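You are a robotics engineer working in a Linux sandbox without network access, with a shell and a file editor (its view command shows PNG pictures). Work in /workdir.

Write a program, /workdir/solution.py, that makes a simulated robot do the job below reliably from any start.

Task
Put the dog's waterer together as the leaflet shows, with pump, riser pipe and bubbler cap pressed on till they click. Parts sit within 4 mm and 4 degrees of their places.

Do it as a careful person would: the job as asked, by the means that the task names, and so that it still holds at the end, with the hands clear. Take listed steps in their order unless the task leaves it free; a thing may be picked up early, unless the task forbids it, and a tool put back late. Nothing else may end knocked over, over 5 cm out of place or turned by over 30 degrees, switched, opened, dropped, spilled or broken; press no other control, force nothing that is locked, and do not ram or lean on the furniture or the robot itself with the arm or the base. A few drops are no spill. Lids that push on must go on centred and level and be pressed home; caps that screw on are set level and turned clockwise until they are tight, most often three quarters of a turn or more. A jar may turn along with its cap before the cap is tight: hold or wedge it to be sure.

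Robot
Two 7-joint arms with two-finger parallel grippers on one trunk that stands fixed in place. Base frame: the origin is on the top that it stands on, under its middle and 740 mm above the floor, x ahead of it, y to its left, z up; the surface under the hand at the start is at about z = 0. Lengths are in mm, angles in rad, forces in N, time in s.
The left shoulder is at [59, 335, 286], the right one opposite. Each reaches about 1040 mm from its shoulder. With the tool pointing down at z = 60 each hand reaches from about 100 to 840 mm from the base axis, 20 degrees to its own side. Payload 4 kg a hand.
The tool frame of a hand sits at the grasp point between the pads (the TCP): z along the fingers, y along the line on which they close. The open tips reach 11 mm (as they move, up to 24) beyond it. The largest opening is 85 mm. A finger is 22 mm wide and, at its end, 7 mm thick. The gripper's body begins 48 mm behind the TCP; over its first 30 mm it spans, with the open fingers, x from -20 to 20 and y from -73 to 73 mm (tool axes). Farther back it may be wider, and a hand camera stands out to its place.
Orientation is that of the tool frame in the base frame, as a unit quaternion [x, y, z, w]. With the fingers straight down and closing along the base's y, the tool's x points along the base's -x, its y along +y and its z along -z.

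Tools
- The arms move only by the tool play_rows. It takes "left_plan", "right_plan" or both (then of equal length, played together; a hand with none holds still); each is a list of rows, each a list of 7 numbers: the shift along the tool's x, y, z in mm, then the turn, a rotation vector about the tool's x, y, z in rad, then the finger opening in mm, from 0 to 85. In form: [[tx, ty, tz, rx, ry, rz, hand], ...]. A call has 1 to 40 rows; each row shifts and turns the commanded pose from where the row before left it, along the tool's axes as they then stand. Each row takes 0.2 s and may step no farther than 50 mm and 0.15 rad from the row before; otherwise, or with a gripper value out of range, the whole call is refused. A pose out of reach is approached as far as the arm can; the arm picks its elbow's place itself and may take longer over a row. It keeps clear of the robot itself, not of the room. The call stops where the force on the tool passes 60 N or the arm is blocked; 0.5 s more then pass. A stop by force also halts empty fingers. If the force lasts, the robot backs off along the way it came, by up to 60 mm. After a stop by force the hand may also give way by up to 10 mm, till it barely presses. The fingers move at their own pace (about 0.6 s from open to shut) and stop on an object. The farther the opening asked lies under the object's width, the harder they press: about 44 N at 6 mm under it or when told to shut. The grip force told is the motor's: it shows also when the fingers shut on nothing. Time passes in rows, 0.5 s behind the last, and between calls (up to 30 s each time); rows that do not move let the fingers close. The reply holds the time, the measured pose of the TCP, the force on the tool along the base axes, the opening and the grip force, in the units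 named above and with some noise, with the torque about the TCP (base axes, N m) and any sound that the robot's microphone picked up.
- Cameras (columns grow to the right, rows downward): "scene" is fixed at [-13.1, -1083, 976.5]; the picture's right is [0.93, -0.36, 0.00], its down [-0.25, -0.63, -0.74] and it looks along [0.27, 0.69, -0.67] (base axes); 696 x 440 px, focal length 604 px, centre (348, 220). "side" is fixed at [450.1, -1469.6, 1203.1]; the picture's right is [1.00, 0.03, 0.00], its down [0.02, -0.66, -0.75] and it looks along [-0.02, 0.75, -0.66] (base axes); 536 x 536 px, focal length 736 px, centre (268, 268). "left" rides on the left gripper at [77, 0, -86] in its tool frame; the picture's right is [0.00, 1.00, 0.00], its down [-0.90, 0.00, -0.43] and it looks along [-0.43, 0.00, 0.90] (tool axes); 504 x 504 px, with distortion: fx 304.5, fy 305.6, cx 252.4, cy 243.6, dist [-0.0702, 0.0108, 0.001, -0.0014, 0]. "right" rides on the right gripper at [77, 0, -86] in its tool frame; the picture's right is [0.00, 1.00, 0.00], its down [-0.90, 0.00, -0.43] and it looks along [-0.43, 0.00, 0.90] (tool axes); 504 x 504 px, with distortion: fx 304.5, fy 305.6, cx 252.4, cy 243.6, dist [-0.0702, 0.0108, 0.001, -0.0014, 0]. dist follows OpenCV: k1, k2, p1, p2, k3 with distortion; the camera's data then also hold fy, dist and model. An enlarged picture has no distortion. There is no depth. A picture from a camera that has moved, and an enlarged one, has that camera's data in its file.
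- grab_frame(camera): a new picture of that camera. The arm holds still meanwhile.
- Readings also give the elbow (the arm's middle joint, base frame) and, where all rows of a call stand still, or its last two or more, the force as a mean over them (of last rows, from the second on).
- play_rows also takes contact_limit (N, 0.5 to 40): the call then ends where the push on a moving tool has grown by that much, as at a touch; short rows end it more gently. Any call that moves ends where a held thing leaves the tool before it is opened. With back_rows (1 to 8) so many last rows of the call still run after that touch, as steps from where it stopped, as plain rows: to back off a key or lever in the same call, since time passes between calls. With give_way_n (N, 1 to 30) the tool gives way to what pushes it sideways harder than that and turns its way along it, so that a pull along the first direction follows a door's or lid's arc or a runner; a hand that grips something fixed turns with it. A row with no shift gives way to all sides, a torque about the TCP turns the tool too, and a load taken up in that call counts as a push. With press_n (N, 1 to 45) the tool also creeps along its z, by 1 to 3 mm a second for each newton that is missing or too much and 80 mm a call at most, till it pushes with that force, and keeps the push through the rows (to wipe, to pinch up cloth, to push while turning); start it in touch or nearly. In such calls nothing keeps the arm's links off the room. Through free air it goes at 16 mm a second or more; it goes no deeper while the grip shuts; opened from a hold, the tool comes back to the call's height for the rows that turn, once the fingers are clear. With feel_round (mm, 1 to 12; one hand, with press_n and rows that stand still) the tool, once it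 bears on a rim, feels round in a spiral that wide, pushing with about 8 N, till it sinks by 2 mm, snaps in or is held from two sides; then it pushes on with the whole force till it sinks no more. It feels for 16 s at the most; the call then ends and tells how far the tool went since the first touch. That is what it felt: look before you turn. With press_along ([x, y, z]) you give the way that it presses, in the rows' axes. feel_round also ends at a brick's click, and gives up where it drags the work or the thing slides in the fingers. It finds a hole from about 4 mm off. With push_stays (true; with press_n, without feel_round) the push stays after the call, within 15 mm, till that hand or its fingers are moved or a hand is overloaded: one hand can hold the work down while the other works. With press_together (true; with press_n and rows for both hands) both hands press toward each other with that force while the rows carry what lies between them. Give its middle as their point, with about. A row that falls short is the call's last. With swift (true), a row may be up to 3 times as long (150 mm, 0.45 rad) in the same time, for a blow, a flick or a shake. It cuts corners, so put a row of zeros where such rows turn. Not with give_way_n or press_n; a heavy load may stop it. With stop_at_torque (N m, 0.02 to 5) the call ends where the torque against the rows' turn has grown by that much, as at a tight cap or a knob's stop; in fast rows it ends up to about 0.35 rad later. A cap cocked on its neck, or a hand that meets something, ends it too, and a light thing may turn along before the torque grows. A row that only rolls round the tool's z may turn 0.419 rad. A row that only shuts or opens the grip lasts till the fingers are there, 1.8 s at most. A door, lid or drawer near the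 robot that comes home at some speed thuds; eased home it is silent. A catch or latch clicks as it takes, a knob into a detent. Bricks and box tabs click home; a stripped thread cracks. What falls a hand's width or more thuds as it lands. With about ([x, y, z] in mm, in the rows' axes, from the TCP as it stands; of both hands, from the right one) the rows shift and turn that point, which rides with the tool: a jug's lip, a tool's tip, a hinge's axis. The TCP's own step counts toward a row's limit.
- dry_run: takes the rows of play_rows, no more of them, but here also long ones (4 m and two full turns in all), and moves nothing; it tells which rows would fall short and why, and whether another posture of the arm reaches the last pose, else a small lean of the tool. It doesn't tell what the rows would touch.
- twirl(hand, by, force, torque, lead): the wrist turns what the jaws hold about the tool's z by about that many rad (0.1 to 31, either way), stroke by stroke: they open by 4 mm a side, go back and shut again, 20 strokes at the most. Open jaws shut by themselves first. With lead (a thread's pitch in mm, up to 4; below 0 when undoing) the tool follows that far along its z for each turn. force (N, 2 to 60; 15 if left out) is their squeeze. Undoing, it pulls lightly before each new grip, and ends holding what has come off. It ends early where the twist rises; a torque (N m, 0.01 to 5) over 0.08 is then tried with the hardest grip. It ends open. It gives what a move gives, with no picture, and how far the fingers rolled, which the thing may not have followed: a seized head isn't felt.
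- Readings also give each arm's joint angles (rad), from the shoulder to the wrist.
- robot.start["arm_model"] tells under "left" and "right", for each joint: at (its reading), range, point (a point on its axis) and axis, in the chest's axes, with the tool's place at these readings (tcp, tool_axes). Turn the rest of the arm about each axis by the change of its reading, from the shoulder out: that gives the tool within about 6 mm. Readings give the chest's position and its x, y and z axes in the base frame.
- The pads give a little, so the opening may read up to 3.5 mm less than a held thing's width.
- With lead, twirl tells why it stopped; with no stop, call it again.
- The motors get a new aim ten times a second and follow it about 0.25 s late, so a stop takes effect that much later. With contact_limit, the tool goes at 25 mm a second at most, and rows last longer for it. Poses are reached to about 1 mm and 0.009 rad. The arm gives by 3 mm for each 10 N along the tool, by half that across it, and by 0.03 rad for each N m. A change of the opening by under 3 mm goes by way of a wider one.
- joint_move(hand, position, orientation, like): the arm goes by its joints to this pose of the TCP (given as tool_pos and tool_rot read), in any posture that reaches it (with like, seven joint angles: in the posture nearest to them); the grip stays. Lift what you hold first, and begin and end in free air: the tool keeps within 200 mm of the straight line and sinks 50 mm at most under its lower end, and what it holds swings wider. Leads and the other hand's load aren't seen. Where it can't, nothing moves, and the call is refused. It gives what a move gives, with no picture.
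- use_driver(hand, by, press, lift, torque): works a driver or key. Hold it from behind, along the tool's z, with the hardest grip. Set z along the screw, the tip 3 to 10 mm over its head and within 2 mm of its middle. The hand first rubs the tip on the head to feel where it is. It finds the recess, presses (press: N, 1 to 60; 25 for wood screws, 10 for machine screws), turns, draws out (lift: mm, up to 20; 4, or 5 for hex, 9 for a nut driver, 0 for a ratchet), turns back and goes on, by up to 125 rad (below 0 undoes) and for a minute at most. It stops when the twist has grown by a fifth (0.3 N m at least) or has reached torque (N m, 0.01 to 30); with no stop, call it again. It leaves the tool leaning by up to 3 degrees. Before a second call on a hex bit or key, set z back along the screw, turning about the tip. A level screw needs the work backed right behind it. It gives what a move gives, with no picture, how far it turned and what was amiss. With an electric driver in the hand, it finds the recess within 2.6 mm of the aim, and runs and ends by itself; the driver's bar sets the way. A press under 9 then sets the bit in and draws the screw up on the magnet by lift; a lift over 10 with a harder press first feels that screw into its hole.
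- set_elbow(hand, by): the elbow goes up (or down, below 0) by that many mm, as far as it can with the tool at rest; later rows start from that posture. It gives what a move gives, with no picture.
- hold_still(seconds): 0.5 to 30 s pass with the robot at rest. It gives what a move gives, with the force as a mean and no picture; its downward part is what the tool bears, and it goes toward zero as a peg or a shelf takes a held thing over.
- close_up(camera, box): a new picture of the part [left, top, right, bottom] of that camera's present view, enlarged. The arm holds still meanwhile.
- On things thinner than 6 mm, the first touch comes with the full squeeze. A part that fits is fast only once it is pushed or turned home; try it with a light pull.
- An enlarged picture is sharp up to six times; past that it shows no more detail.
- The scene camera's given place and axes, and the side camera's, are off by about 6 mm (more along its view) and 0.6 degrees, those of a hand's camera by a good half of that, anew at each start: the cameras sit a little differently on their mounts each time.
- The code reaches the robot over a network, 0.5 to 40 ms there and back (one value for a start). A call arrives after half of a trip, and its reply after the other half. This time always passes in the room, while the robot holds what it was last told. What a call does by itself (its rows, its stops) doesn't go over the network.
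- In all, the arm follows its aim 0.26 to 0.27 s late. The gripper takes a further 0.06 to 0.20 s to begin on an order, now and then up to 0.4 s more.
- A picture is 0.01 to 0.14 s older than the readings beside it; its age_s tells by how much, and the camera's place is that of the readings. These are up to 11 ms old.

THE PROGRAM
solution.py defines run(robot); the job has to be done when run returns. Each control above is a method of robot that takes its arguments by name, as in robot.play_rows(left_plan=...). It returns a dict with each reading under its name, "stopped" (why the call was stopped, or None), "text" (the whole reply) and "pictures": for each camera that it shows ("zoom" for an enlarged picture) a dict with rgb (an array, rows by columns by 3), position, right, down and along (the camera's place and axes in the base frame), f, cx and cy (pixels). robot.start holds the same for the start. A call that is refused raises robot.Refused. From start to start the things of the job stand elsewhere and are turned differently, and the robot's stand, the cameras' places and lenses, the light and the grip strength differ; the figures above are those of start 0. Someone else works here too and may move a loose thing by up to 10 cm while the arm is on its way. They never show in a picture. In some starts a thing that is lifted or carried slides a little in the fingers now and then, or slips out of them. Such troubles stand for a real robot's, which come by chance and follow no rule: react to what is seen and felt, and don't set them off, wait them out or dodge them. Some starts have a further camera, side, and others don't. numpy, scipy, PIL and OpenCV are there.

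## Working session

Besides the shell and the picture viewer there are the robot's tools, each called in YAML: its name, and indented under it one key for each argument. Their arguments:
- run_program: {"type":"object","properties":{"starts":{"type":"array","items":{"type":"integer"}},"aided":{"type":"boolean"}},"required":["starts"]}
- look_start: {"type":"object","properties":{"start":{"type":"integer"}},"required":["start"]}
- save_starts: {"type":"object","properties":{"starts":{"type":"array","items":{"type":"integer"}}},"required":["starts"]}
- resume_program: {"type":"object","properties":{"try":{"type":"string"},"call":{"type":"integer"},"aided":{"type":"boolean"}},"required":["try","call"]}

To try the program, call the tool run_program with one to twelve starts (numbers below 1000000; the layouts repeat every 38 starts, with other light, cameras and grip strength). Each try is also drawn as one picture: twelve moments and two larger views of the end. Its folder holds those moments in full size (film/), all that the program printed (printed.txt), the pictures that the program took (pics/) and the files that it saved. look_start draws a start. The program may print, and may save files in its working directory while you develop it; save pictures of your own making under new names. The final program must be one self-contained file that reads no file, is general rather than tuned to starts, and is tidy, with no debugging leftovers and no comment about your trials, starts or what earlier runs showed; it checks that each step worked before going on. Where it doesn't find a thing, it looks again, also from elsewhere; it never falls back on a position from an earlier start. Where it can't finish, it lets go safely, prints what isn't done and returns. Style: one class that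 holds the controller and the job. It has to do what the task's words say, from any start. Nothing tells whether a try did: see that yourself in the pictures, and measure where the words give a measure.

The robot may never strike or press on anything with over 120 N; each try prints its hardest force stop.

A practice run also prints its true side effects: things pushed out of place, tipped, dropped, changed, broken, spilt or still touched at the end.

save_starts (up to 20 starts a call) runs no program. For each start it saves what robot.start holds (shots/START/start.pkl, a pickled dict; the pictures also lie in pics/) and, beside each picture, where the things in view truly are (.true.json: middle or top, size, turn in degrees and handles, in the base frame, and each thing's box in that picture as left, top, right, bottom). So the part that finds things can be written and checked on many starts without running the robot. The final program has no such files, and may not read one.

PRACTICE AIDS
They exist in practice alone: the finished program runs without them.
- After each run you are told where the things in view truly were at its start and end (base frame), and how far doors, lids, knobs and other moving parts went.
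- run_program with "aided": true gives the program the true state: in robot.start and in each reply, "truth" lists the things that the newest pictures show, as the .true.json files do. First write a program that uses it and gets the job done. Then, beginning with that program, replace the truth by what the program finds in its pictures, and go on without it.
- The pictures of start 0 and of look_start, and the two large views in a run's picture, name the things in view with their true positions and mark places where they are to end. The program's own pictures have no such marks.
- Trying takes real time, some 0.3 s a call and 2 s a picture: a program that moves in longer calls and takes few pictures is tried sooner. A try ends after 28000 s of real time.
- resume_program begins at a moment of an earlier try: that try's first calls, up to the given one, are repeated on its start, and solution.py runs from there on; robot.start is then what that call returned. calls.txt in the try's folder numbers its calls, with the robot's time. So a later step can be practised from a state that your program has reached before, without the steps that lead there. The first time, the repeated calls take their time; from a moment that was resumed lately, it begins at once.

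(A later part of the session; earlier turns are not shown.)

```bash
cd /workdir && cat src/00_head.py src/10_arm.py src/20_move.py
```

```text
"""Puts the dog's waterer together: pump, foam ring, riser pipe, tray, filter, dish, bubbler cap.

Every part is a body of revolution. Parts are found by colour in the hand cameras' pictures and
measured by fitting their outlines to enlarged pictures. Lengths are in mm, angles in rad.
"""
import functools
import heapq
import itertools

import cv2
import numpy as np
from numpy.lib.stride_tricks import sliding_window_view
from scipy.optimize import least_squares
from scipy.spatial.transform import Rotation

UP = np.array([0.0, 0.0, 1.0])
SIDE = {"left": 1.0, "right": -1.0}
OTHER = {"left": "right", "right": "left"}
ORDER = ("pump", "ring", "pipe", "tray", "filter", "dish", "cap")

# profile: half section as (radius, height); rims: circles and walls: cylinders that show as edges;
# width, tips: diameter gripped and height of the fingertips; entry, seat: height of the part's
# foot where it meets its mate and where it rests; clicks: whether it snaps on.
PARTS = {
    "basin": dict(
        profile=[(0, 0), (95.5, 0), (95.5, 78), (94, 80), (90.3, 80), (88, 58), (79.6, 58), (79.6, 53), (88, 53),
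                 (88, 7.8), (29, 7.8), (29, 13), (23, 13), (21.7, 11), (21.7, 7.8), (0, 7.8)],
        rims=[(93.9, 80), (90.3, 80), (28.95, 13), (23.05, 13)], walls=[], colour="filled", seat=0.0),
    "pump": dict(
        profile=[(0, 0), (21, 0), (21, 27), (19, 30), (4.8, 30), (4.8, 40), (3.7, 42), (0, 42)],
        rims=[(20.95, 27), (19, 30), (4.8, 40), (3.7, 42), (20.8, 0.2)], walls=[(21, 2, 26), (4.8, 31, 39)],
        colour="dark", width=42.0, tips=12.0, entry=13.0, seat=7.8, mate="basin", clicks=True),
    "ring": dict(
        profile=[(21.7, 0), (29, 0), (29, 24), (21.7, 24)],
        rims=[(28.95, 24), (21.7, 24), (28.9, 0)], walls=[(29, 1, 23)],
        colour="yellow", width=58.0, tips=6.0, entry=50.0, seat=13.0, mate="pump", clicks=False),
    "pipe": dict(
        profile=[(4.6, 0), (12, 0), (12, 13), (7, 13), (7, 73.5), (5.8, 76), (4.6, 76)],
        rims=[(11.9, 0), (4.8, 0), (12, 13), (4.6, 76), (6.1, 76)], walls=[(12, 1, 12), (7, 15, 73)],
        colour="pale", width=14.0, tips=42.0, entry=50.0, seat=38.2, mate="pump", clicks=True),
    "tray": dict(
        profile=[(8.7, 0), (87, 0), (87, 10), (84.5, 10), (84.5, 3), (14, 3), (14, 17.5), (12.5, 20), (8.7, 20)],
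        rims=[(87.2, 10), (84.4, 10), (8.7, 20), (12.5, 20)], walls=[],
        colour="pale", width=28.0, tips=5.5, entry=114.2, seat=58.3, mate="pipe", clicks=False),
    "filter": dict(
        profile=[(14.7, 0), (78, 0), (78, 8), (20, 8), (20, 18), (14.7, 18)],
        rims=[(78, 8.3), (74, 8.5), (20, 18), (14.7, 18)], walls=[],
        colour="carbon", width=40.0, tips=9.5, entry=80.0, seat=60.9, mate="tray", clicks=False),
    "dish": dict(
        profile=[(8.7, 0), (96, 0), (96, 12), (94, 12), (93, 4), (16, 6), (16, 24), (8.7, 24)],
        rims=[(96, 12.4), (94, 12), (16, 24), (8.7, 24)], walls=[],
        colour="grey", width=32.0, tips=9.0, entry=114.2, seat=74.1, mate="pipe", clicks=False),
    "cap": dict(
        profile=[(0, 12), (7.2, 12), (7.2, 0), (14, 0), (14, 13), (23, 13), (23, 20.5), (4, 25.8), (0, 25.8)],
        rims=[(23, 20.5), (23, 13.4), (4, 25.8), (14, 0), (7.2, 0)], walls=[(14, 1, 12), (23, 14, 20)],
        colour="green", width=46.0, tips=6.0, entry=114.2, seat=102.2, mate="pipe", clicks=True),
}
for _part in PARTS.values():
    _part["radius"], _part["height"] = np.max(_part["profile"], axis=0)
DISCS = ("tray", "filter", "dish")

LEAFLET = (420.0, 193.0, 265.0)     # width, depth and height of the leaning sheet
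WRIST = 309.5                       # from the grasp point back to the wrist's centre
HEADINGS = np.radians(np.arange(0, 360, 10))
PARKS = {"left": np.array([330.0, 300.0, 300.0]), "right": np.array([350.0, -400.0, 290.0])}
LOOKOUTS = [("left", 370, 225, -90), ("right", 370, -220, -90), ("right", 380, -340, 90), ("right", 340, -500, 90),
            ("left", 400, 320, -90), ("right", 270, -560, 0), ("left", 350, 150, 90), ("right", 330, -130, 10),
            ("right", 420, -400, -140), ("left", 380, 310, 20)]     # hand, x, y and the camera's heading in degrees
CELL, MAP_CORNER, MAP_SIZE = 2.0, np.array([-240.0, -1000.0]), (920, 630)   # maps of the table
FOUND, FAINT = 0.62, 0.45           # share of an outline that has to lie on edges: in plain view, and in poor view


class Assembler:
    """Controller for both arms, and the job."""

    def __init__(self, robot):
        self.robot = robot
        self.state = robot.start
        self.arms = {hand: self.read_arm(hand) for hand in SIDE}
        self.opening = {hand: 85.0 for hand in SIDE}
        self.mount = {hand: np.zeros(6) for hand in SIDE}
        self.offset = {hand: np.zeros(3) for hand in SIDE}
        self.lens = {hand: self.view_of(robot.start["pictures"][hand], hand) for hand in SIDE}
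        self.place = {}
        self.leaflet = None
        self.walls = np.array([640.0, 430.0])
        self.done = []
        self.held = None
        self.sounds = []
        self.basin_lost = False
        self.sections = {}

    # ------------------------------------------------------------------ arm geometry

    def read_arm(self, hand):
        """The arm's joint axes and tool pose in the base frame."""
        model = self.robot.start["arm_model"][hand]
        chest = np.array(self.robot.start["chest position"])
        axes = np.array(model["axis"])
        return dict(at=np.array(model["at"]), range=np.array(model["range"]),
                    points=np.array(model["point"]) + chest, tcp=np.array(model["tcp"]) + chest,
                    axes=axes / np.linalg.norm(axes, axis=1, keepdims=True),
                    tool=Rotation.from_matrix(np.array(model["tool_axes"]).T).as_matrix())

    @staticmethod
    def turn(vector):
        return cv2.Rodrigues(np.asarray(vector, float))[0]

    @staticmethod
    def turn_of(matrix):
        return Rotation.from_matrix(matrix).as_rotvec()

    @staticmethod
    def wrap(angle):
        return (angle + np.pi) % (2 * np.pi) - np.pi

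    def attitude(self, heading, lean=0.0):
        """Tool pointing down, camera towards heading; a positive lean tips the wrist that way too."""
        return self.turn(UP * heading) @ self.turn([0, lean, 0]) @ np.diag([1.0, -1.0, -1.0])

    @staticmethod
    def heading_of(axes):
        return np.arctan2(axes[0, 1], -axes[1, 1])

    def shoulder(self, hand):
        points = self.arms[hand]["points"]
        return np.array([points[0, 0], points[0, 1], points[1, 2]])

    def bearing(self, hand, point):
        away = point[:2] - self.shoulder(hand)[:2]
        return np.arctan2(away[1], away[0])

    def forward(self, hand, joints):
        """Tool position and axes, and the joints' points and axes."""
        arm = self.arms[hand]
        axes, shift, points, lines = np.eye(3), np.zeros(3), [], []
        for point, axis, angle in zip(arm["points"], arm["axes"], joints - arm["at"]):
            points.append(axes @ point + shift)
            lines.append(axes @ axis)
            step = self.turn(axis * angle)
            shift = shift + axes @ (point - step @ point)
            axes = axes @ step
        return axes @ arm["tcp"] + shift, axes @ arm["tool"], np.array(points), np.array(lines)

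    def posture(self, hand, position, axes):
        """Joint angles that reach the pose with the elbow on top, or None."""
        arm = self.arms[hand]
        swing = arm["axes"][0, 2] * self.bearing(hand, position - WRIST * axes[:, 2])
        joints = np.array([swing, 0.3, 0.0, 1.8, 0.0, 1.0, 0.0])
        _, tool, _, lines = self.forward(hand, joints)
        joints[6] = np.arctan2(np.cross(tool[:, 1], axes[:, 1]) @ lines[6], tool[:, 1] @ axes[:, 1])
        for _ in range(25):
            tcp, tool, points, lines = self.forward(hand, joints)
            error = np.r_[position - tcp, 300 * self.turn_of(axes @ tool.T)]
            if np.linalg.norm(error) < 0.5:
                room = np.minimum(joints - arm["range"][:, 0], arm["range"][:, 1] - joints)
                return joints if (room > [0.1, 0.1, 0.1, 0.015, 0.1, 0.05, 0.3]).all() else None
            jacobian = np.c_[np.cross(lines, tcp - points), 300 * lines].T
            jacobian[:, 2] = 0
            step = jacobian.T @ np.linalg.solve(jacobian @ jacobian.T + 100 * np.eye(6), error)
            joints += np.clip(step, -0.4, 0.4)
        return None

    def within_reach(self, hand, position, axes):
        span = np.linalg.norm(position - WRIST * axes[:, 2] - self.shoulder(hand))
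        return 250 < span < 715 and abs(self.roll_of(hand, position, axes)) < 2.6

    @staticmethod
    def tip_reach(opening):
        """How far the fingertips stand out beyond the grasp point."""
        return float(np.interp(opening, [0, 14, 28, 42, 58, 72, 85], [24.2, 24.2, 23.7, 22.3, 19.2, 15.4, 11]))

    def hand_balls(self, opening):
        """The hand as balls (x, y, z, radius) in the tool frame."""
        tip, half = self.tip_reach(opening), opening / 2
        balls = [(0, 0, -72, 24), (0, 0, -105, 40), (0, 0, -150, 42), (0, 0, -200, 40), (0, 0, -255, 48),
                 (0, 0, -WRIST, 62), (82, 0, -96, 21), (55, 0, -105, 15), (-40, 0, -100, 22)]
        for side in (-1, 1):
            balls += [(x, side * (half + 4), tip - z, 6) for x in (-5.5, 5.5) for z in (6, 18, 30)]
            balls += [(0, side * (half + 13), tip - 50, 18), (0, side * 54, -62, 19), (0, side * 54, -85, 17),
                      (0, side * 26, -66, 21), (57, side * 25, -145, 24)]
        return np.array(balls, float)

    def load_balls(self):
        """The hand and the outermost points of the part that it holds, as balls in the tool frame."""
        hull = self.hull(self.held["name"], self.held["pose"])
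        return np.r_[self.hand_balls(self.held["width"]), np.c_[hull, np.zeros(len(hull))]]

    # ------------------------------------------------------------------ room

    def gaps_to(self, name, pose, points):
        """How far points are from the body of a part; below zero inside it."""
        if name not in self.sections:
            section = np.zeros((640, 560), np.uint8)
            profile = np.array([(r or -3, z + 40) for r, z in PARTS[name]["profile"]])
            cv2.fillPoly(section, [np.round((profile * 4 - 0.5) * 16).astype(np.int32)], 1, shift=4)
            outside, inside = (cv2.distanceTransform(mask, cv2.DIST_L2, 5) for mask in (1 - section, section))
            self.sections[name] = (outside - inside) / 4
        offsets = points - pose[0]
        height = offsets @ pose[1]
        radius = np.sqrt(np.maximum(np.einsum("...i,...i", offsets, offsets) - height ** 2, 0))
        cells = (4 * height + 160).astype(int).clip(0, 639), (4 * radius).astype(int).clip(0, 559)
        return self.sections[name][cells] + np.hypot((radius - 140).clip(0), (np.abs(height - 40) - 80).clip(0))

    def clearance(self, centres, radii, ignore=()):
        """The least gap between some balls and all that stands around. Fingertips may come down to the table."""
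        x, y, z = centres.T
        low, high = centres.min(axis=0), centres.max(axis=0)
        far, left = self.walls
        gaps = [np.where(radii > 6, z, np.inf)]
        for name, pose in self.place.items():
            middle = self.middle(name, pose)
            edge = middle + PARTS[name]["radius"] + 10
            far, left = max(far, edge[0]), max(left, edge[1])
            if name not in ignore and ((low < middle + 180) & (high > middle - 180)).all():
                gaps.append(self.gaps_to(name, pose, centres))
        for px, py, radius, top in [(*self.shoulder(hand)[:2], 50, 345) for hand in SIDE] + [(-10, 0, 85, 110)]:
            gaps.append(np.hypot((np.hypot(x - px, y - py) - radius).clip(0), (z - top).clip(0)))
        if self.leaflet is not None:
            width, depth, height = LEAFLET
            back, across, _ = ((centres - [*self.leaflet[:2], 0]) @ self.turn(UP * self.leaflet[2])).T
            front = (z * depth - back * height) / np.hypot(depth, height)
            gaps.append(np.max([front, -back, np.abs(across) - width / 2, z - height], axis=0) - 9)
            far = max(far, self.leaflet[0] + depth + 25)
        shelf = np.maximum(np.maximum(far - 170 - x, 655 - z), y + 150)
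        gaps += [far - x, left - y, shelf]
        return float((np.min(gaps, axis=0) - radii).min())

    def pose_clearance(self, poses, balls, ignore=()):
        centres = np.concatenate([position + balls[:, :3] @ axes.T for position, axes in poses])
        return self.clearance(centres, np.tile(balls[:, 3], len(poses)), ignore)

    def swing_clearance(self, hand, begin, end):
        """The hand's least gap while the joints go evenly from one posture to another."""
        poses = [self.forward(hand, begin + share * (end - begin))[:2] for share in np.linspace(0, 1, 25)]
        if self.held and self.held["hand"] == hand:
            return self.pose_clearance(poses, self.load_balls(), [self.held["name"]])
        return self.pose_clearance(poses, self.hand_balls(self.opening[hand]))

    def roll_of(self, hand, position, axes):
        """The camera's heading, counted from the arm's own direction."""
        return self.wrap(self.heading_of(axes) - self.bearing(hand, position - WRIST * axes[:, 2]))

    @staticmethod
    def lean_of(axes, axis=UP):
        """The angle between the tool and the way down an axis."""
        return float(np.arccos(np.clip(-axes[:, 2] @ axis, -1, 1)))

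    @staticmethod
    def way_out(axes):
        """The most upward direction that keeps a part midway between the fingers."""
        way = UP - axes[2, 1] * axes[:, 1]
        return way / np.linalg.norm(way)

    def best_way(self, position, axes, balls, ignore, slanted):
        """The least gap on the better way up from a pose, and its direction; if slanted, it may follow the tool."""
        ways = [(0, self.way_out(axes))] + [(3, -axes[:, 2])] * bool(slanted and -0.97 < axes[2, 2] < -0.7)
        gaps = [self.pose_clearance([(position + length * way, axes) for length in (0, 8, 18, 30, 45, 60, 80, 100)],
                                    balls, ignore) for _, way in ways]
        best = int(np.argmax([min(gap, 8) - penalty * (gaps[0] > 0) for gap, (penalty, _) in zip(gaps, ways)]))
        return gaps[best], ways[best][1]

    def choose_pose(self, hands, attitudes, position_for, balls, ignore, roll=None, slanted=False):
        """The reachable pose with the most room and the least cost, or None.

        attitudes are pairs of cost and axes, and position_for(axes) gives the grasp point or None.
        The result holds cost, hand, position, axes and the direction in which the pose is free to be left.
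        """
        wanted = {hand: 1.6 * SIDE[hand] if roll is None else roll for hand in hands}
        queue = []
        for cost, axes in attitudes:
            position = position_for(axes)
            for rank, hand in enumerate(hands):
                if position is not None and self.within_reach(hand, position, axes):
                    total = cost + 2 * abs(self.roll_of(hand, position, axes) - wanted[hand]) + 40 * rank
                    heapq.heappush(queue, (total, len(queue), hand, position, axes, None))
        while queue:
            cost, number, hand, position, axes, way = heapq.heappop(queue)
            if way is None:
                gap, way = self.best_way(position, axes, balls, ignore, slanted)
                if gap > 0:
                    cost += 0.5 * max(0, 25 - gap) + 6 * max(0, 7 - gap)
                    heapq.heappush(queue, (cost, number, hand, position, axes, way))
            elif (low := self.posture(hand, position, axes)) is not None:
                high = self.posture(hand, position + 100 * way, axes)
                if high is not None and np.abs(high - low).max() < 0.9:
                    return cost, hand, position, axes, way
        return None

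    @staticmethod
    def hands_for(point):
        return ["left", "right"] if point[1] > 0 else ["right", "left"]

    # ------------------------------------------------------------------ motion

    def pose(self, hand):
        return (np.array(self.state[hand + "_tool_pos"]) - self.offset[hand],
                Rotation.from_quat(self.state[hand + "_tool_rot"]).as_matrix())

    def joints(self, hand):
        return np.array(self.state[hand + "_joint angles"], float)

    def command(self, control, **arguments):
        """Calls one of the robot's moving controls; returns why it stopped, or None."""
        try:
            self.state = getattr(self.robot, control)(**arguments)
        except self.robot.Refused as refusal:
            raise RuntimeError(f"{control} was refused: {refusal}") from None
        self.sounds += [sound.strip() for sound in (self.state.get("heard") or "").split(",") if sound.strip()]
        return self.state["stopped"]

    def play(self, hand, rows, **options):
        """Plays rows of six numbers at the present opening; returns why it stopped, or None."""
        rows = [[*map(float, row), float(self.opening[hand])] for row in rows]
        for first in range(0, len(rows), 40):
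            if self.command("play_rows", **{hand + "_plan": rows[first:first + 40]}, **options):
                return self.state["stopped"]
        return None

    def rows_through(self, hand, poses):
        rows, (position, axes) = [], self.pose(hand)
        for next_position, next_axes in poses:
            rows.append(np.r_[(next_position - position) @ axes, self.turn_of(axes.T @ next_axes)])
            position, axes = next_position, next_axes
        return rows

    def line(self, begin, end, step):
        """Poses from begin (left out) to end, at most step apart."""
        shift, turn = end[0] - begin[0], self.turn_of(begin[1].T @ end[1])
        count = int(max(np.linalg.norm(shift) / step, np.linalg.norm(turn) / 0.12)) + 1
        return [(begin[0] + share * shift, begin[1] @ self.turn(share * turn))
                for share in np.arange(1, count + 1) / count]

    def glide(self, hand, position, axes=None, step=30.0, rest=0, **options):
        """Moves the tool in a straight line; returns why it stopped, or None."""
        begin = self.pose(hand)
        poses = self.line(begin, (position, begin[1] if axes is None else axes), step)
        return self.play(hand, self.rows_through(hand, poses) + [np.zeros(6)] * rest, **options)

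    def go(self, hand, position, axes=None, step=30.0, **options):
        """A straight move on which nothing should be met."""
        stopped = self.glide(hand, position, axes, step, **options)
        if stopped:
            raise RuntimeError(f"the {hand} hand was stopped: {stopped}")

    def settle(self, hand, position, axes):
        """Corrects what the joints' friction leaves of the way to a pose."""
        for _ in range(4):
            now, now_axes = self.pose(hand)
            error, twist = position - now, self.turn_of(now_axes.T @ axes)
            if np.hypot(*error[:2]) < 0.6 and abs(error[2]) < 1.0 and np.linalg.norm(twist) < 0.01:
                break
            self.go(hand, now + 0.6 * error, now_axes @ self.turn(0.6 * twist))

    def nudge(self, hand, shift):
        """Shifts the commanded pose a little; gives the force on the tool afterwards."""
        self.play(hand, [np.r_[shift @ self.pose(hand)[1], 0, 0, 0]] + [np.zeros(6)] * 4)
        return np.array(self.state.get(hand + "_mean force", self.state[hand + "_wrist_force"]))

    def set_fingers(self, hand, opening):
        self.opening[hand] = opening
        self.play(hand, [np.zeros(6)] * 2)

    def route(self, hand, position, axes):
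        """The least gap on the best way through free air to a pose, and the postures to pass on it."""
        goal = self.posture(hand, position, axes)
        if goal is None:
            raise RuntimeError(f"the {hand} hand cannot reach {np.round(position)}")
        begin, goal = tuple(self.joints(hand)), tuple(goal)

        @functools.cache
        def gap_on(first, second):
            return self.swing_clearance(hand, np.array(first), np.array(second))

        enough = min(20, gap_on(begin, begin) - 3, gap_on(goal, goal) - 3)
        if gap_on(begin, goal) >= enough:
            return max(gap_on(begin, goal), 0), []
        vias = []
        for share, (upper, bend) in itertools.product((0.5, 0.15, 0.85), ((0.05, 1.85), (-0.15, 2.05), (0.3, 1.6))):
            swing, *_, roll = np.array(begin) * (1 - share) + np.array(goal) * share
            vias.append((swing, upper, 0.0, bend, 0.0, np.pi - upper - bend, roll))
        first, last = (self.posture(hand, point + 90 * UP, attitude)
                       for point, attitude in (self.pose(hand), (position, axes)))
        ways = []
        for stops in itertools.product((None, first), (None, *vias), (None, last)):
            stops = [tuple(stop) for stop in stops if stop is not None]
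            ways.append((min(enough, *map(gap_on, [begin, *stops], [*stops, goal])), stops))
        gap, stops = max(ways, key=lambda way: way[0] - len(way[1]))
        return gap - min(enough, 0), [np.array(stop) for stop in stops]

    def swing(self, hand, position, axes):
        """Takes the hand through free air to a pose, with the elbow on top."""
        gap, vias = self.route(hand, position, axes)
        if gap < -6:
            raise RuntimeError(f"the {hand} hand has no free way to {np.round(position)}")
        stops = [(position, axes, self.posture(hand, position, axes))]
        stops += [(*self.forward(hand, via)[:2], via) for via in reversed(vias)]
        refusals = 0
        while stops:
            position, axes, like = stops[-1]
            try:
                stopped = self.command("joint_move", hand=hand, position=(position + self.offset[hand]).tolist(),
                                       orientation=Rotation.from_matrix(axes).as_quat().tolist(), like=like.tolist())
            except RuntimeError:
                refusals += 1
                if refusals > 3:
                    raise
                halfway = (self.joints(hand) + like) / 2
                stops.append((*self.forward(hand, halfway)[:2], halfway))
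                continue
            if stopped:
                raise RuntimeError(f"the {hand} arm was stopped: {stopped}")
            stops.pop()

    def rise(self, hand, height):
        """Takes the hand straight up to a height, slowly at first."""
        begin = position, axes = self.pose(hand)
        if position[2] < height - 2:
            slow = (position + UP * min(14, height - position[2]), axes)
            poses = self.line(begin, slow, 5) + self.line(slow, (np.r_[position[:2], height], axes), 22)
            stopped = self.play(hand, self.rows_through(hand, poses))
            if stopped:
                raise RuntimeError(f"the {hand} hand was stopped: {stopped}")

    def park(self, hand):
        """Takes the empty hand out of the other one's way."""
        if np.linalg.norm(self.pose(hand)[0] - PARKS[hand]) > 30:
            self.rise(hand, 160)
            self.swing(hand, PARKS[hand], self.attitude(SIDE[hand] * np.pi / 2))
```

```bash
cd /workdir && cat src/30_see.py src/40_find.py
```

```text
    # ------------------------------------------------------------------ pictures

    def view_of(self, picture, hand=None):
        """A picture with its camera's data and, for a hand's camera, the state of that hand."""
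        view = dict(rgb=np.asarray(picture["rgb"]), hand=hand, eye=np.array(picture["position"], float),
                    axes=np.array([picture[key] for key in ("right", "down", "along")], float).T,
                    focal=np.array([picture["f"], picture.get("fy", picture["f"])], float),
                    centre=np.array([picture["cx"], picture["cy"]]) - 0.5, dist=picture.get("dist"))
        if hand:
            view.update(eye=view["eye"] - self.offset[hand], tool=self.pose(hand), opening=self.state[hand + "_opening"])
        return view

    def view_from(self, hand, position, axes):
        """The data that a hand's camera would have with the tool at this pose."""
        view = self.lens[hand]
        change = axes @ view["tool"][1].T
        return dict(view, eye=position + change @ (view["eye"] - view["tool"][0]), axes=change @ view["axes"],
                    tool=(position, axes), opening=self.opening[hand])

    def look(self, hand, point=None, radius=None):
        """A picture from a hand's camera; with a point, enlarged to what lies round it."""
        self.play(hand, [np.zeros(6)])
        if point is None:
            return self.view_of(self.robot.grab_frame(camera=hand)["pictures"][hand], hand)
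        view = self.view_from(hand, *self.pose(hand))
        size = np.array(view["rgb"].shape[1::-1])
        half = int(np.clip(1.15 * radius * self.scale(view, point), size.min() / 12, size.min() / 2))
        corner = np.clip(self.project(view, point).astype(int) - half, 0, size - 2 * half)
        box = [*corner.tolist(), *(corner + 2 * half).tolist()]
        return self.view_of(self.robot.close_up(camera=hand, box=box)["pictures"]["zoom"], hand)

    def camera(self, view, mount=None):
        """The camera's place and axes, corrected for how it sits on its mount."""
        if not view["hand"]:
            return view["eye"], view["axes"]
        mount = self.mount[view["hand"]] if mount is None else mount
        return view["eye"] + view["axes"] @ mount[:3], view["axes"] @ self.turn(mount[3:])

    def project(self, view, points, mount=None):
        eye, axes = self.camera(view, mount)
        local = (points - eye) @ axes
        depth = np.maximum(local[..., 2], 1e-3)
        x, y = np.clip(local[..., 0] / depth, -3, 3), np.clip(local[..., 1] / depth, -3, 3)
        x = np.where(local[..., 2] > 1, x, 3)
        if view["dist"] is not None:
            k1, k2, p1, p2, k3 = view["dist"]
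            r2 = x * x + y * y
            gain = 1 + r2 * (k1 + r2 * (k2 + r2 * k3))
            x, y = (x * gain + 2 * p1 * x * y + p2 * (r2 + 2 * x * x),
                    y * gain + 2 * p2 * x * y + p1 * (r2 + 2 * y * y))
        return np.stack([x, y], axis=-1) * view["focal"] + view["centre"]

    def scale(self, view, point):
        """Pixels to the millimetre at a point."""
        eye, axes = self.camera(view)
        return view["focal"][0] / max((point - eye) @ axes[:, 2], 20.0)

    def in_sight(self, view, points, margin=1.0):
        """Which points lie within the picture and not behind the hand's own fingers."""
        pixels = self.project(view, points)
        seen = ((pixels > 4) & (pixels < np.array(view["rgb"].shape[1::-1]) - 5)).all(axis=-1)
        if not view["hand"]:
            return seen
        position, axes = view["tool"]
        tip, half = self.tip_reach(view["opening"]), view["opening"] / 2
        eye = (self.camera(view)[0] - position) @ axes
        rays = (points - position) @ axes - eye
        rays[np.abs(rays) < 1e-9] = 1e-9
        boxes = [((-20, -75, -120), (20, 75, -46))]
        for side in (-1, 1):
            boxes += [((-11, side * half, tip - 40), (11, side * (half + 8), tip)),
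                      ((-14, side * (half + 6), tip - 40), (14, side * (half + 15), tip - 12)),
                      ((-20, side * min(half, 22), -48), (20, side * 73, tip - 36))]
        for box in boxes:
            first = (np.min(box, axis=0) - margin - eye) / rays
            second = (np.max(box, axis=0) + margin - eye) / rays
            enter, leave = np.minimum(first, second).max(axis=-1), np.maximum(first, second).min(axis=-1)
            seen &= ~((enter < leave) & (enter < 1) & (leave > 0))
        return seen

    # ------------------------------------------------------------------ fitting outlines

    @staticmethod
    def circle(radius, height, angles):
        return np.c_[radius * np.cos(angles), radius * np.sin(angles), np.full(len(angles), float(height))]

    @staticmethod
    def frame_of(axis):
        """Axes of a frame whose z is the given one."""
        first = np.cross([0.0, 1.0, 0.0] if abs(axis[1]) < 0.9 else [1.0, 0.0, 0.0], axis)
        first /= np.linalg.norm(first)
        return np.c_[first, np.cross(axis, first), axis]

    def hidden_by(self, name, pose, points, eye):
        """Which points the body of a part hides from the eye."""
        rays = (eye - points) / np.linalg.norm(eye - points, axis=1, keepdims=True)
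        offsets = self.middle(name, pose) - points
        size = np.hypot(PARTS[name]["radius"], PARTS[name]["height"] / 2)
        hidden = np.linalg.norm(np.cross(offsets, rays), axis=1) < size
        steps = np.r_[np.arange(0.8, 12, 0.8), np.arange(12, np.linalg.norm(offsets, axis=1).max(initial=0) + size, 2.0)]
        path = points[hidden, None] + rays[hidden, None] * steps[:100, None]
        hidden[hidden] = (self.gaps_to(name, pose, path) < -0.3).any(axis=1)
        return hidden

    def outline(self, name, pose, view, among=(), stride=1):
        """Points on a part's visible edges, and the edges' normals in the picture."""
        frame, eye = self.frame_of(pose[1]), self.camera(view)[0]
        points, along = [], []
        for radius, height in PARTS[name]["rims"]:
            angles = np.linspace(0, 2 * np.pi, int(np.clip(5 * radius, 30, 140)), endpoint=False)
            points.append(self.circle(radius, height, angles))
            along.append(self.circle(1, 0, angles + np.pi / 2))
        x, y, _ = (eye - pose[0]) @ frame
        for radius, low, high in PARTS[name]["walls"]:
            if np.hypot(x, y) > 1.2 * radius:
                angles = np.arctan2(y, x) + np.array([-1, 1]) * np.arccos(radius / np.hypot(x, y))
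                for height in np.arange(low, high, 2.0):
                    points.append(self.circle(radius, height, angles))
                    along.append([UP, UP])
        points, along = (np.concatenate(values)[::stride] @ frame.T for values in (points, along))
        points += pose[0]
        keep = self.in_sight(view, points)
        for body, body_pose in ((name, pose), *among):
            keep &= ~self.hidden_by(body, body_pose, points, eye)
        points, along = points[keep], along[keep]
        tangents = self.project(view, points + 0.1 * along) - self.project(view, points)
        return points, tangents[:, ::-1] * [1, -1] / (np.linalg.norm(tangents, axis=1, keepdims=True) + 1e-9)

    @staticmethod
    def tones(view, blur):
        """The picture, smoothed, with its dark tones spread out."""
        if blur not in view:
            view[blur] = cv2.GaussianBlur(16 * np.sqrt(view["rgb"].astype(np.float32) + 4), (0, 0), blur)
        return view[blur]

    def find_edges(self, view, pixels, normals, reach):
        """The strongest edge within reach pixels along each normal, and a weight for it."""
        steps = np.arange(-reach - 1.5, reach + 1.6, 0.5)
        grid = (pixels[:, None] + normals[:, None] * steps[:, None]).astype(np.float32)
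        tones = cv2.remap(self.tones(view, 1.0), grid[..., 0], grid[..., 1], cv2.INTER_LINEAR,
                          borderMode=cv2.BORDER_REPLICATE)
        slope = np.linalg.norm(tones[:, 4:] - tones[:, :-4], axis=2)
        before, middle, after = slope[:, :-2], slope[:, 1:-1], slope[:, 2:]
        peaks = np.where((middle >= before) & (middle > after), middle, 0)
        best = (np.arange(len(pixels)), (np.sqrt(peaks) * (1 - 0.5 * (steps[3:-3] / reach) ** 2)).argmax(axis=1))
        bend = np.minimum(before[best] - 2 * middle[best] + after[best], -1e-6)
        offset = steps[3:-3][best[1]] + np.clip(0.25 * (before[best] - after[best]) / bend, -0.25, 0.25)
        return pixels + normals * offset[:, None], np.clip((peaks[best] - 2.5) / 6, 0, 1)

    def edge_layers(self, view, blur):
        """For each of 16 directions of an edge's normal, a picture of how plain such an edge is, from 0 to 1."""
        gx, gy = (blur * cv2.Scharr(self.tones(view, blur), -1, *order, scale=1 / 16) for order in ((1, 0), (0, 1)))
        xx, xy, yy = (np.einsum("ijk,ijk->ij", *pair) for pair in ((gx, gx), (gx, gy), (gy, gy)))
        across = np.sqrt(np.abs([(xx + yy) / 2 + (xx - yy) / 2 * cos + xy * sin
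                                 for cos, sin, _ in self.circle(1, 0, np.arange(16) * np.pi / 8).astype(np.float32)]))
        strength = np.maximum(across - 1.5 * np.roll(across, 8, axis=0), 0)
        return strength / (strength + 20)

    @staticmethod
    def layer_of(normals):
        return np.round(np.arctan2(normals[:, 1], normals[:, 0]) * 16 / np.pi).astype(int) % 16

    def best_change(self, outlines, move, spread):
        """Tries a grid of changes of pose and gives the one that lays the outlines best on edges."""
        free, sights = np.flatnonzero(spread), []
        for view, points, normals in outlines:
            points, normals = points[::1 + len(points) // 260], normals[::1 + len(points) // 260]
            pixels = self.project(view, points)
            slopes = 100 * (np.array([self.project(view, move(points, 0.01 * spread * np.eye(6)[k])) for k in free]) - pixels)
            sights.append((view, pixels, normals, slopes, self.scale(view, points.mean(axis=0))))
        travel = np.max([np.abs((slopes * normals).sum(axis=2)).mean(axis=1) / scale
                         for _, _, normals, slopes, scale in sights], axis=0)
        step = max(1 / sights[0][-1], travel.max() / 35)
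        while np.prod(2 * (travel // step) + 1) > 9000:
            step *= 1.1
        grid = np.array(list(itertools.product(*(np.arange(-n, n + 1) / max(n, 1) for n in travel // step))))
        score = 0
        for view, pixels, normals, slopes, scale in sights:
            layers = self.edge_layers(view, round(1.1 * max(step * scale, 1), 1))
            columns, rows = ((pixels[:, k] + 0.5 + grid @ slopes[..., k]).astype(int).clip(0, layers.shape[2 - k] - 1)
                             for k in (0, 1))
            score = score + layers[self.layer_of(normals), rows, columns].mean(axis=1)
        change = np.zeros(6)
        change[free] = grid[(score * (1 - 0.03 * (grid ** 2).sum(axis=1))).argmax()] * spread[free]
        return change

    def fit(self, name, views, pose, spread, axes=None, pivot=None, among=()):
        """Lays a part's outline on pictures of it; gives its pose and the share of the outline found.

        spread tells how far the part may be from pose: along the three axes, and about them at pivot.
        """
        spread, axes = np.array(spread, float), np.eye(3) if axes is None else axes
        pivot = pose[0] if pivot is None else pivot
        free = np.flatnonzero(spread)

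        def move(points, change):
            return pivot + (points - pivot) @ self.turn(axes @ change[3:]).T + axes @ change[:3]

        def moved(change):
            return move(pose[0], change), self.turn(axes @ change[3:]) @ pose[1]

        outlines = [(view, *self.outline(name, pose, view, among)) for view in views]
        if min(len(points) for _, points, _ in outlines) < 20:
            return pose, 0.0
        change = self.best_change(outlines, move, spread)
        for reach in (1.5, 1.0, 0.6, 0.5, 0.4):
            slopes, misses, weights, limits = [], [], [], []
            for view in views:
                points, normals = self.outline(name, moved(change), view, among)
                if not len(points):
                    continue
                pixels, scale = self.project(view, points), self.scale(view, points.mean(axis=0))
                found, weight = self.find_edges(view, pixels, normals, max(2.5, round(reach * scale)))
                rest = pivot + (points - pivot - axes @ change[:3]) @ self.turn(axes @ change[3:])
                nudged = [self.project(view, move(rest, change + 0.01 * spread * np.eye(6)[k])) for k in free]
                slopes.append(100 * ((np.array(nudged) - pixels) * normals).sum(axis=2).T / scale)
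                misses.append(((found - pixels) * normals).sum(axis=1) / scale)
                weights.append(weight)
                limits.append(np.full(len(points), max(0.3, 0.9 / scale)))
            if not slopes:
                return pose, 0.0
            slope, miss, weight, limit = map(np.concatenate, (slopes, misses, weights, limits))
            step = np.zeros(len(free))
            for _ in range(6):
                trust = weight / (limit ** 2 * (1 + ((miss - slope @ step) / (1.5 * reach * limit)) ** 2))
                step = np.linalg.solve(slope.T @ (slope * trust[:, None]) + 10 * np.eye(len(free)),
                                       slope.T @ (trust * miss) - 10 * change[free] / spread[free])
            change[free] += step * spread[free]
        return moved(change), float(np.mean((np.abs(miss - slope @ step) < limit) & (weight > 0.15)))

    def solve_mount(self, hand, views):
        """Finds how a hand's camera sits from pictures of the basin; gives the share of its outline found."""
        foot, sightings = self.place["basin"][0], []
        self.mount[hand] = np.zeros(6)
        for view in views:
            pose, _ = self.fit("basin", [view], (foot, UP), (14, 14, 8, 0, 0, 0))
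            sightings.append(self.fit("basin", [view], pose, (2, 2, 3, 0.02, 0.02, 0))[0])
        units = np.array([4, 4, 4, 0.007, 0.007, 0.007, 10, 10])
        guess = np.zeros(8)
        for reach in (0.8, 0.8, 0.6):
            edges = []
            for view, pose in zip(views, sightings):
                points, normals = self.outline("basin", pose, view)
                scale = self.scale(view, pose[0] + 40 * UP)
                found, weight = self.find_edges(view, self.project(view, points), normals, max(2.5, reach * scale))
                edges.append((view, (points - pose[0]) @ self.frame_of(pose[1]), found, normals, weight, scale))

            def misses(values):
                mount, middle = (values * units)[:6], foot + np.r_[(values * units)[6:], 0]
                return np.concatenate([((self.project(view, middle + local, mount) - found) * normals).sum(axis=1)
                                       * weight / scale for view, local, found, normals, weight, scale in edges]
                                      + [0.3 * values])

            guess = least_squares(misses, least_squares(misses, guess).x, loss="cauchy", f_scale=0.15).x
            self.mount[hand] = (guess * units)[:6]
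            sightings = [(foot + np.r_[(guess * units)[6:], 0], UP)] * len(views)
        self.place["basin"] = sightings[0]
        return min(self.fit("basin", [view], sightings[0], (0.01, 0.01, 0, 0, 0, 0))[1] for view in views)


    # ------------------------------------------------------------------ finding things

    def colour_map(self, view):
        """A picture laid out on the table's plane: how well each cell shows each colour, and which cells count."""
        rows, columns = np.mgrid[:MAP_SIZE[0], :MAP_SIZE[1]]
        cells = np.dstack([MAP_CORNER[0] + CELL * columns, MAP_CORNER[1] + CELL * rows, 0 * rows])
        pixels = self.project(view, cells).astype(np.float32)
        seen = np.kron(self.in_sight(view, cells[1::2, 1::2], 4.0), np.ones((2, 2), bool))
        rgb = cv2.remap(view["rgb"].astype(np.float32), pixels[..., 0], pixels[..., 1], cv2.INTER_LINEAR)
        red, green, blue = np.moveaxis(np.log(6 + rgb), 2, 0)
        warm, yellow = red - green, green - blue
        wood = seen & (np.abs(warm - 0.17) < 0.16) & (np.abs(yellow - 0.33) < 0.16)
        wood &= (np.abs(cells[..., 0] - 350) < 300) & (np.abs(cells[..., 1] + 90) < 520)
        warm, yellow, light = (tone - (np.median(tone[wood]) if wood.sum() > 300 else usual)
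                               for tone, usual in ((warm, 0.16), (yellow, 0.31), (green, 4.95)))

        def ramp(value, none, full):
            return ((value - none) / (full - none)).clip(0, 1)

        cold = -0.47 * warm - 0.88 * yellow
        grey = ramp(cold, 0.1, 0.18) * ramp(warm, -0.38, -0.28)
        teal = ramp(warm, -0.33, -0.45) * ramp(np.abs(yellow + 0.27), 0.14, 0.08)
        dark = grey * ramp(light, -0.25, -0.5)
        eye = self.camera(view)[0]
        for hand in SIDE:
            column = self.circle(52, 0, HEADINGS) + self.shoulder(hand) * [1, 1, 0]
            seen &= ~self.shade(eye, [np.r_[column, column + 330 * UP]])
        sheet = dict(view=view, rgb=rgb, hand=None, eye=eye, axes=np.diag([1.0, 1.0, -1.0]), dist=None,
                     focal=np.full(2, eye[2] / CELL), centre=(eye[:2] - MAP_CORNER) / CELL, seen=seen,
                     wood=ramp(np.hypot(warm, yellow), 0.2, 0.11), grey=grey, dark=dark,
                     pale=grey * ramp(light, -0.6, -0.25), carbon=np.maximum(dark, teal),
                     blue=ramp(warm, -0.25, -0.35) * ramp(yellow, -0.29, -0.37),
                     yellow=ramp(yellow, 0.2, 0.4) * ramp(warm, -0.35, -0.2),
                     green=ramp(warm, -0.3, -0.45) * ramp(yellow, -0.17, -0.05))
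        sheet["filled"] = np.max([sheet[PARTS[name]["colour"]] for name in self.done] + [sheet["blue"]], axis=0)
        return sheet

    @staticmethod
    def cell_of(eye, points):
        """Where on the map (column, row) points appear from the eye."""
        stretch = eye[2] / np.maximum(eye[2] - points[..., 2:], 0.08 * eye[2])
        return (eye[:2] + (points[..., :2] - eye[:2]) * stretch - MAP_CORNER) / CELL

    def shade(self, eye, bodies):
        """The cells that convex bodies, each given by its corners, hide from the eye."""
        mask = np.zeros(MAP_SIZE, np.uint8)
        for corners in bodies:
            cv2.fillConvexPoly(mask, cv2.convexHull(np.round(8 * self.cell_of(eye, corners)).astype(np.int32)), 1, shift=3)
        return mask > 0

    def silhouette(self, eye, name, pose):
        angles, frame = np.linspace(0, 2 * np.pi, 21), self.frame_of(pose[1])
        rings = [pose[0] + self.circle(max(radius - CELL / 2, 0), height, angles) @ frame.T
                 for radius, height in PARTS[name]["profile"]]
        pairs = list(zip(rings, rings[1:] + rings[:1]))
        if name == "ring":
            return self.shade(eye, [np.r_[a[k:k + 2], b[k:k + 2]] for a, b in pairs for k in range(20)])
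        return self.shade(eye, [np.r_[a, b] for a, b in pairs])

    def find_leaflet(self, maps):
        """Finds the leaflet by its front edge and takes it off the maps; tells whether it was there."""
        width, depth, height = LEAFLET
        across = np.r_[np.linspace(-1, 1, 13) * (width / 2 - 8), [-width / 2 + 8, width / 2 - 8] * 2]
        paper = np.c_[np.full(17, 7.0), across, np.full(17, 7 * height / depth)]
        table = np.r_[np.c_[np.full(13, -9.0), across[:13], np.zeros(13)],
                      [(-2, side * (width / 2 + out), 0) for side in (-1, 1) for out in (8, 12, 22)]]
        signs = np.r_[-np.ones(len(paper)), np.ones(len(table))]
        best = np.array([510.0, 0.0, 0.0])
        for spans, counts in (((180, 380, 0.45), (31, 65, 19)), ((16, 24, 0.06), (13, 17, 9))):
            grid = best + np.array(list(itertools.product(*map(np.linspace, np.negative(spans), spans, counts))))
            back, side, up = np.r_[paper, table].T
            cos, sin = np.cos(grid[:, 2:]), np.sin(grid[:, 2:])
            points = np.dstack([grid[:, :1] + cos * back - sin * side, grid[:, 1:2] + sin * back + cos * side, up + 0 * cos])
            total = count = 0
            for sheet in maps:
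                spots = self.cell_of(sheet["eye"], points).round().astype(int).clip(0, np.array(MAP_SIZE[::-1]) - 1)
                cells = spots[..., 1], spots[..., 0]
                total = total + (2 * cv2.blur(sheet["wood"], (5, 5))[cells] - 1) * signs * sheet["seen"][cells]
                count = count + sheet["seen"][cells]
            votes = total / np.maximum(count, 1)
            score = np.minimum(votes[:, signs < 0].mean(axis=1), votes[:, signs > 0].mean(axis=1)) + votes.mean(axis=1)
            best = grid[score.argmax()]
        if score.max() > 0.9:
            self.leaflet = best
        return score.max() > 0.9

    def without_leaflet(self, sheet):
        width, depth, height = LEAFLET
        corners = np.array([(back, side * (width / 2 + 4), up) for side in (-1, 1)
                            for back, up in ((-4, 0), (depth, 0), (depth, height))])
        corners = corners @ self.turn(UP * self.leaflet[2]).T + [*self.leaflet[:2], 0]
        return dict(sheet, seen=sheet["seen"] & ~self.shade(sheet["eye"], [corners]))

    def match(self, sheet, name, pose, reach):
        """Shifts a part's silhouette to where it best covers its colour; gives score, share in sight and pose."""
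        inside = self.silhouette(sheet["eye"], name, pose)
        x, y, width, height = cv2.boundingRect(inside.astype(np.uint8))
        border, reach = 5, int(reach / CELL)
        margin = border + reach
        if not width or min(x, y) < margin or x + width + margin > MAP_SIZE[1] or y + height + margin > MAP_SIZE[0]:
            return 0.0, 0.0, pose
        inside = inside[y - border:y + height + border, x - border:x + width + border].astype(np.float32)
        round_it = cv2.dilate(inside, cv2.getStructuringElement(cv2.MORPH_ELLIPSE, (2 * border + 1,) * 2)) - inside
        window = np.s_[y - margin:y + height + margin, x - margin:x + width + margin]
        seen = sheet["seen"][window].astype(np.float32)
        colour = seen * sheet[PARTS[name]["colour"]][window].astype(np.float32)
        (hits, area), (spill, rim) = ([cv2.matchTemplate(layer, mask, cv2.TM_CCORR) / mask.sum() for layer in (colour, seen)]
                                      for mask in (inside, round_it))
        score = (hits / np.maximum(area, 0.55) - spill / np.maximum(rim, 0.3)) * (0.8 + 0.2 * area)
        row, column = np.unravel_index(score.argmax(), score.shape)
        shrink = 1 - self.middle(name, pose)[2] / sheet["eye"][2]
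        shift = CELL * shrink * np.array([column - reach, row - reach, 0])
        return float(score[row, column]), float(area[reach, reach]), (pose[0] + shift, pose[1])

    def spots_of(self, sheet, name, height):
        """Places at some height where a patch of a part's colour and size shows."""
        colour = (sheet[PARTS[name]["colour"]] * sheet["seen"]).astype(np.float32)
        size = PARTS[name]["radius"] / CELL
        near, far = (cv2.blur(cv2.blur(colour, (int(k * size),) * 2), (int(k * size),) * 2) for k in (1.1, 2.8))
        patch, spots = near - far, []
        for _ in range(5):
            _, strength, _, (column, row) = cv2.minMaxLoc(patch)
            if strength < 0.08:
                break
            cv2.circle(patch, (column, row), int(1.5 * size + 8), 0, -1)
            cell = MAP_CORNER + CELL * np.array([column, row])
            spots.append(cell + (sheet["eye"][:2] - cell) * height / sheet["eye"][2])
        return [np.r_[spot, height] for spot in spots if -90 < spot[0] < 800 and -790 < spot[1] < 620]

    def find(self, name, maps, known, doubt=3.0):
        """Looks for a part on the maps, clear of the known ones; gives its pose or None."""
        radius, guesses = PARTS[name]["radius"], []
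        for sheet in maps:
            for spot in self.spots_of(sheet, name, PARTS[name]["height"] / 2):
                pose = self.match(sheet, name, (spot * [1, 1, 0], UP), 16 + 0.4 * radius)[2]
                score, _, pose = self.match(sheet, name, pose, 8)
                free = all(np.hypot(*(pose[0] - self.place[other][0])[:2]) > radius + PARTS[other]["radius"] - 8
                           for other in known)
                if score > 0.35 and free:
                    guesses.append((score, pose, sheet))
        results = []
        for score, pose, sheet in sorted(guesses, key=lambda guess: -guess[0])[:6]:
            scores, shares = np.array([self.match(other, name, pose, 5 * doubt)[:2] for other in maps]).T
            pose, share = self.fit(name, [sheet["view"]], pose, (4, 4, doubt, 0, 0, 0))
            slide = (sheet["eye"] - pose[0]) * pose[0][2] / (sheet["eye"][2] - pose[0][2])
            agreed = scores @ shares ** 2 / (shares @ shares + 1e-6)
            if share > 0.45:
                results.append((score + agreed + share, (pose[0] - slide, pose[1])))
        rating, pose = max(results, key=lambda result: result[0], default=(0, None))
        return pose if rating > 1.55 else None
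```

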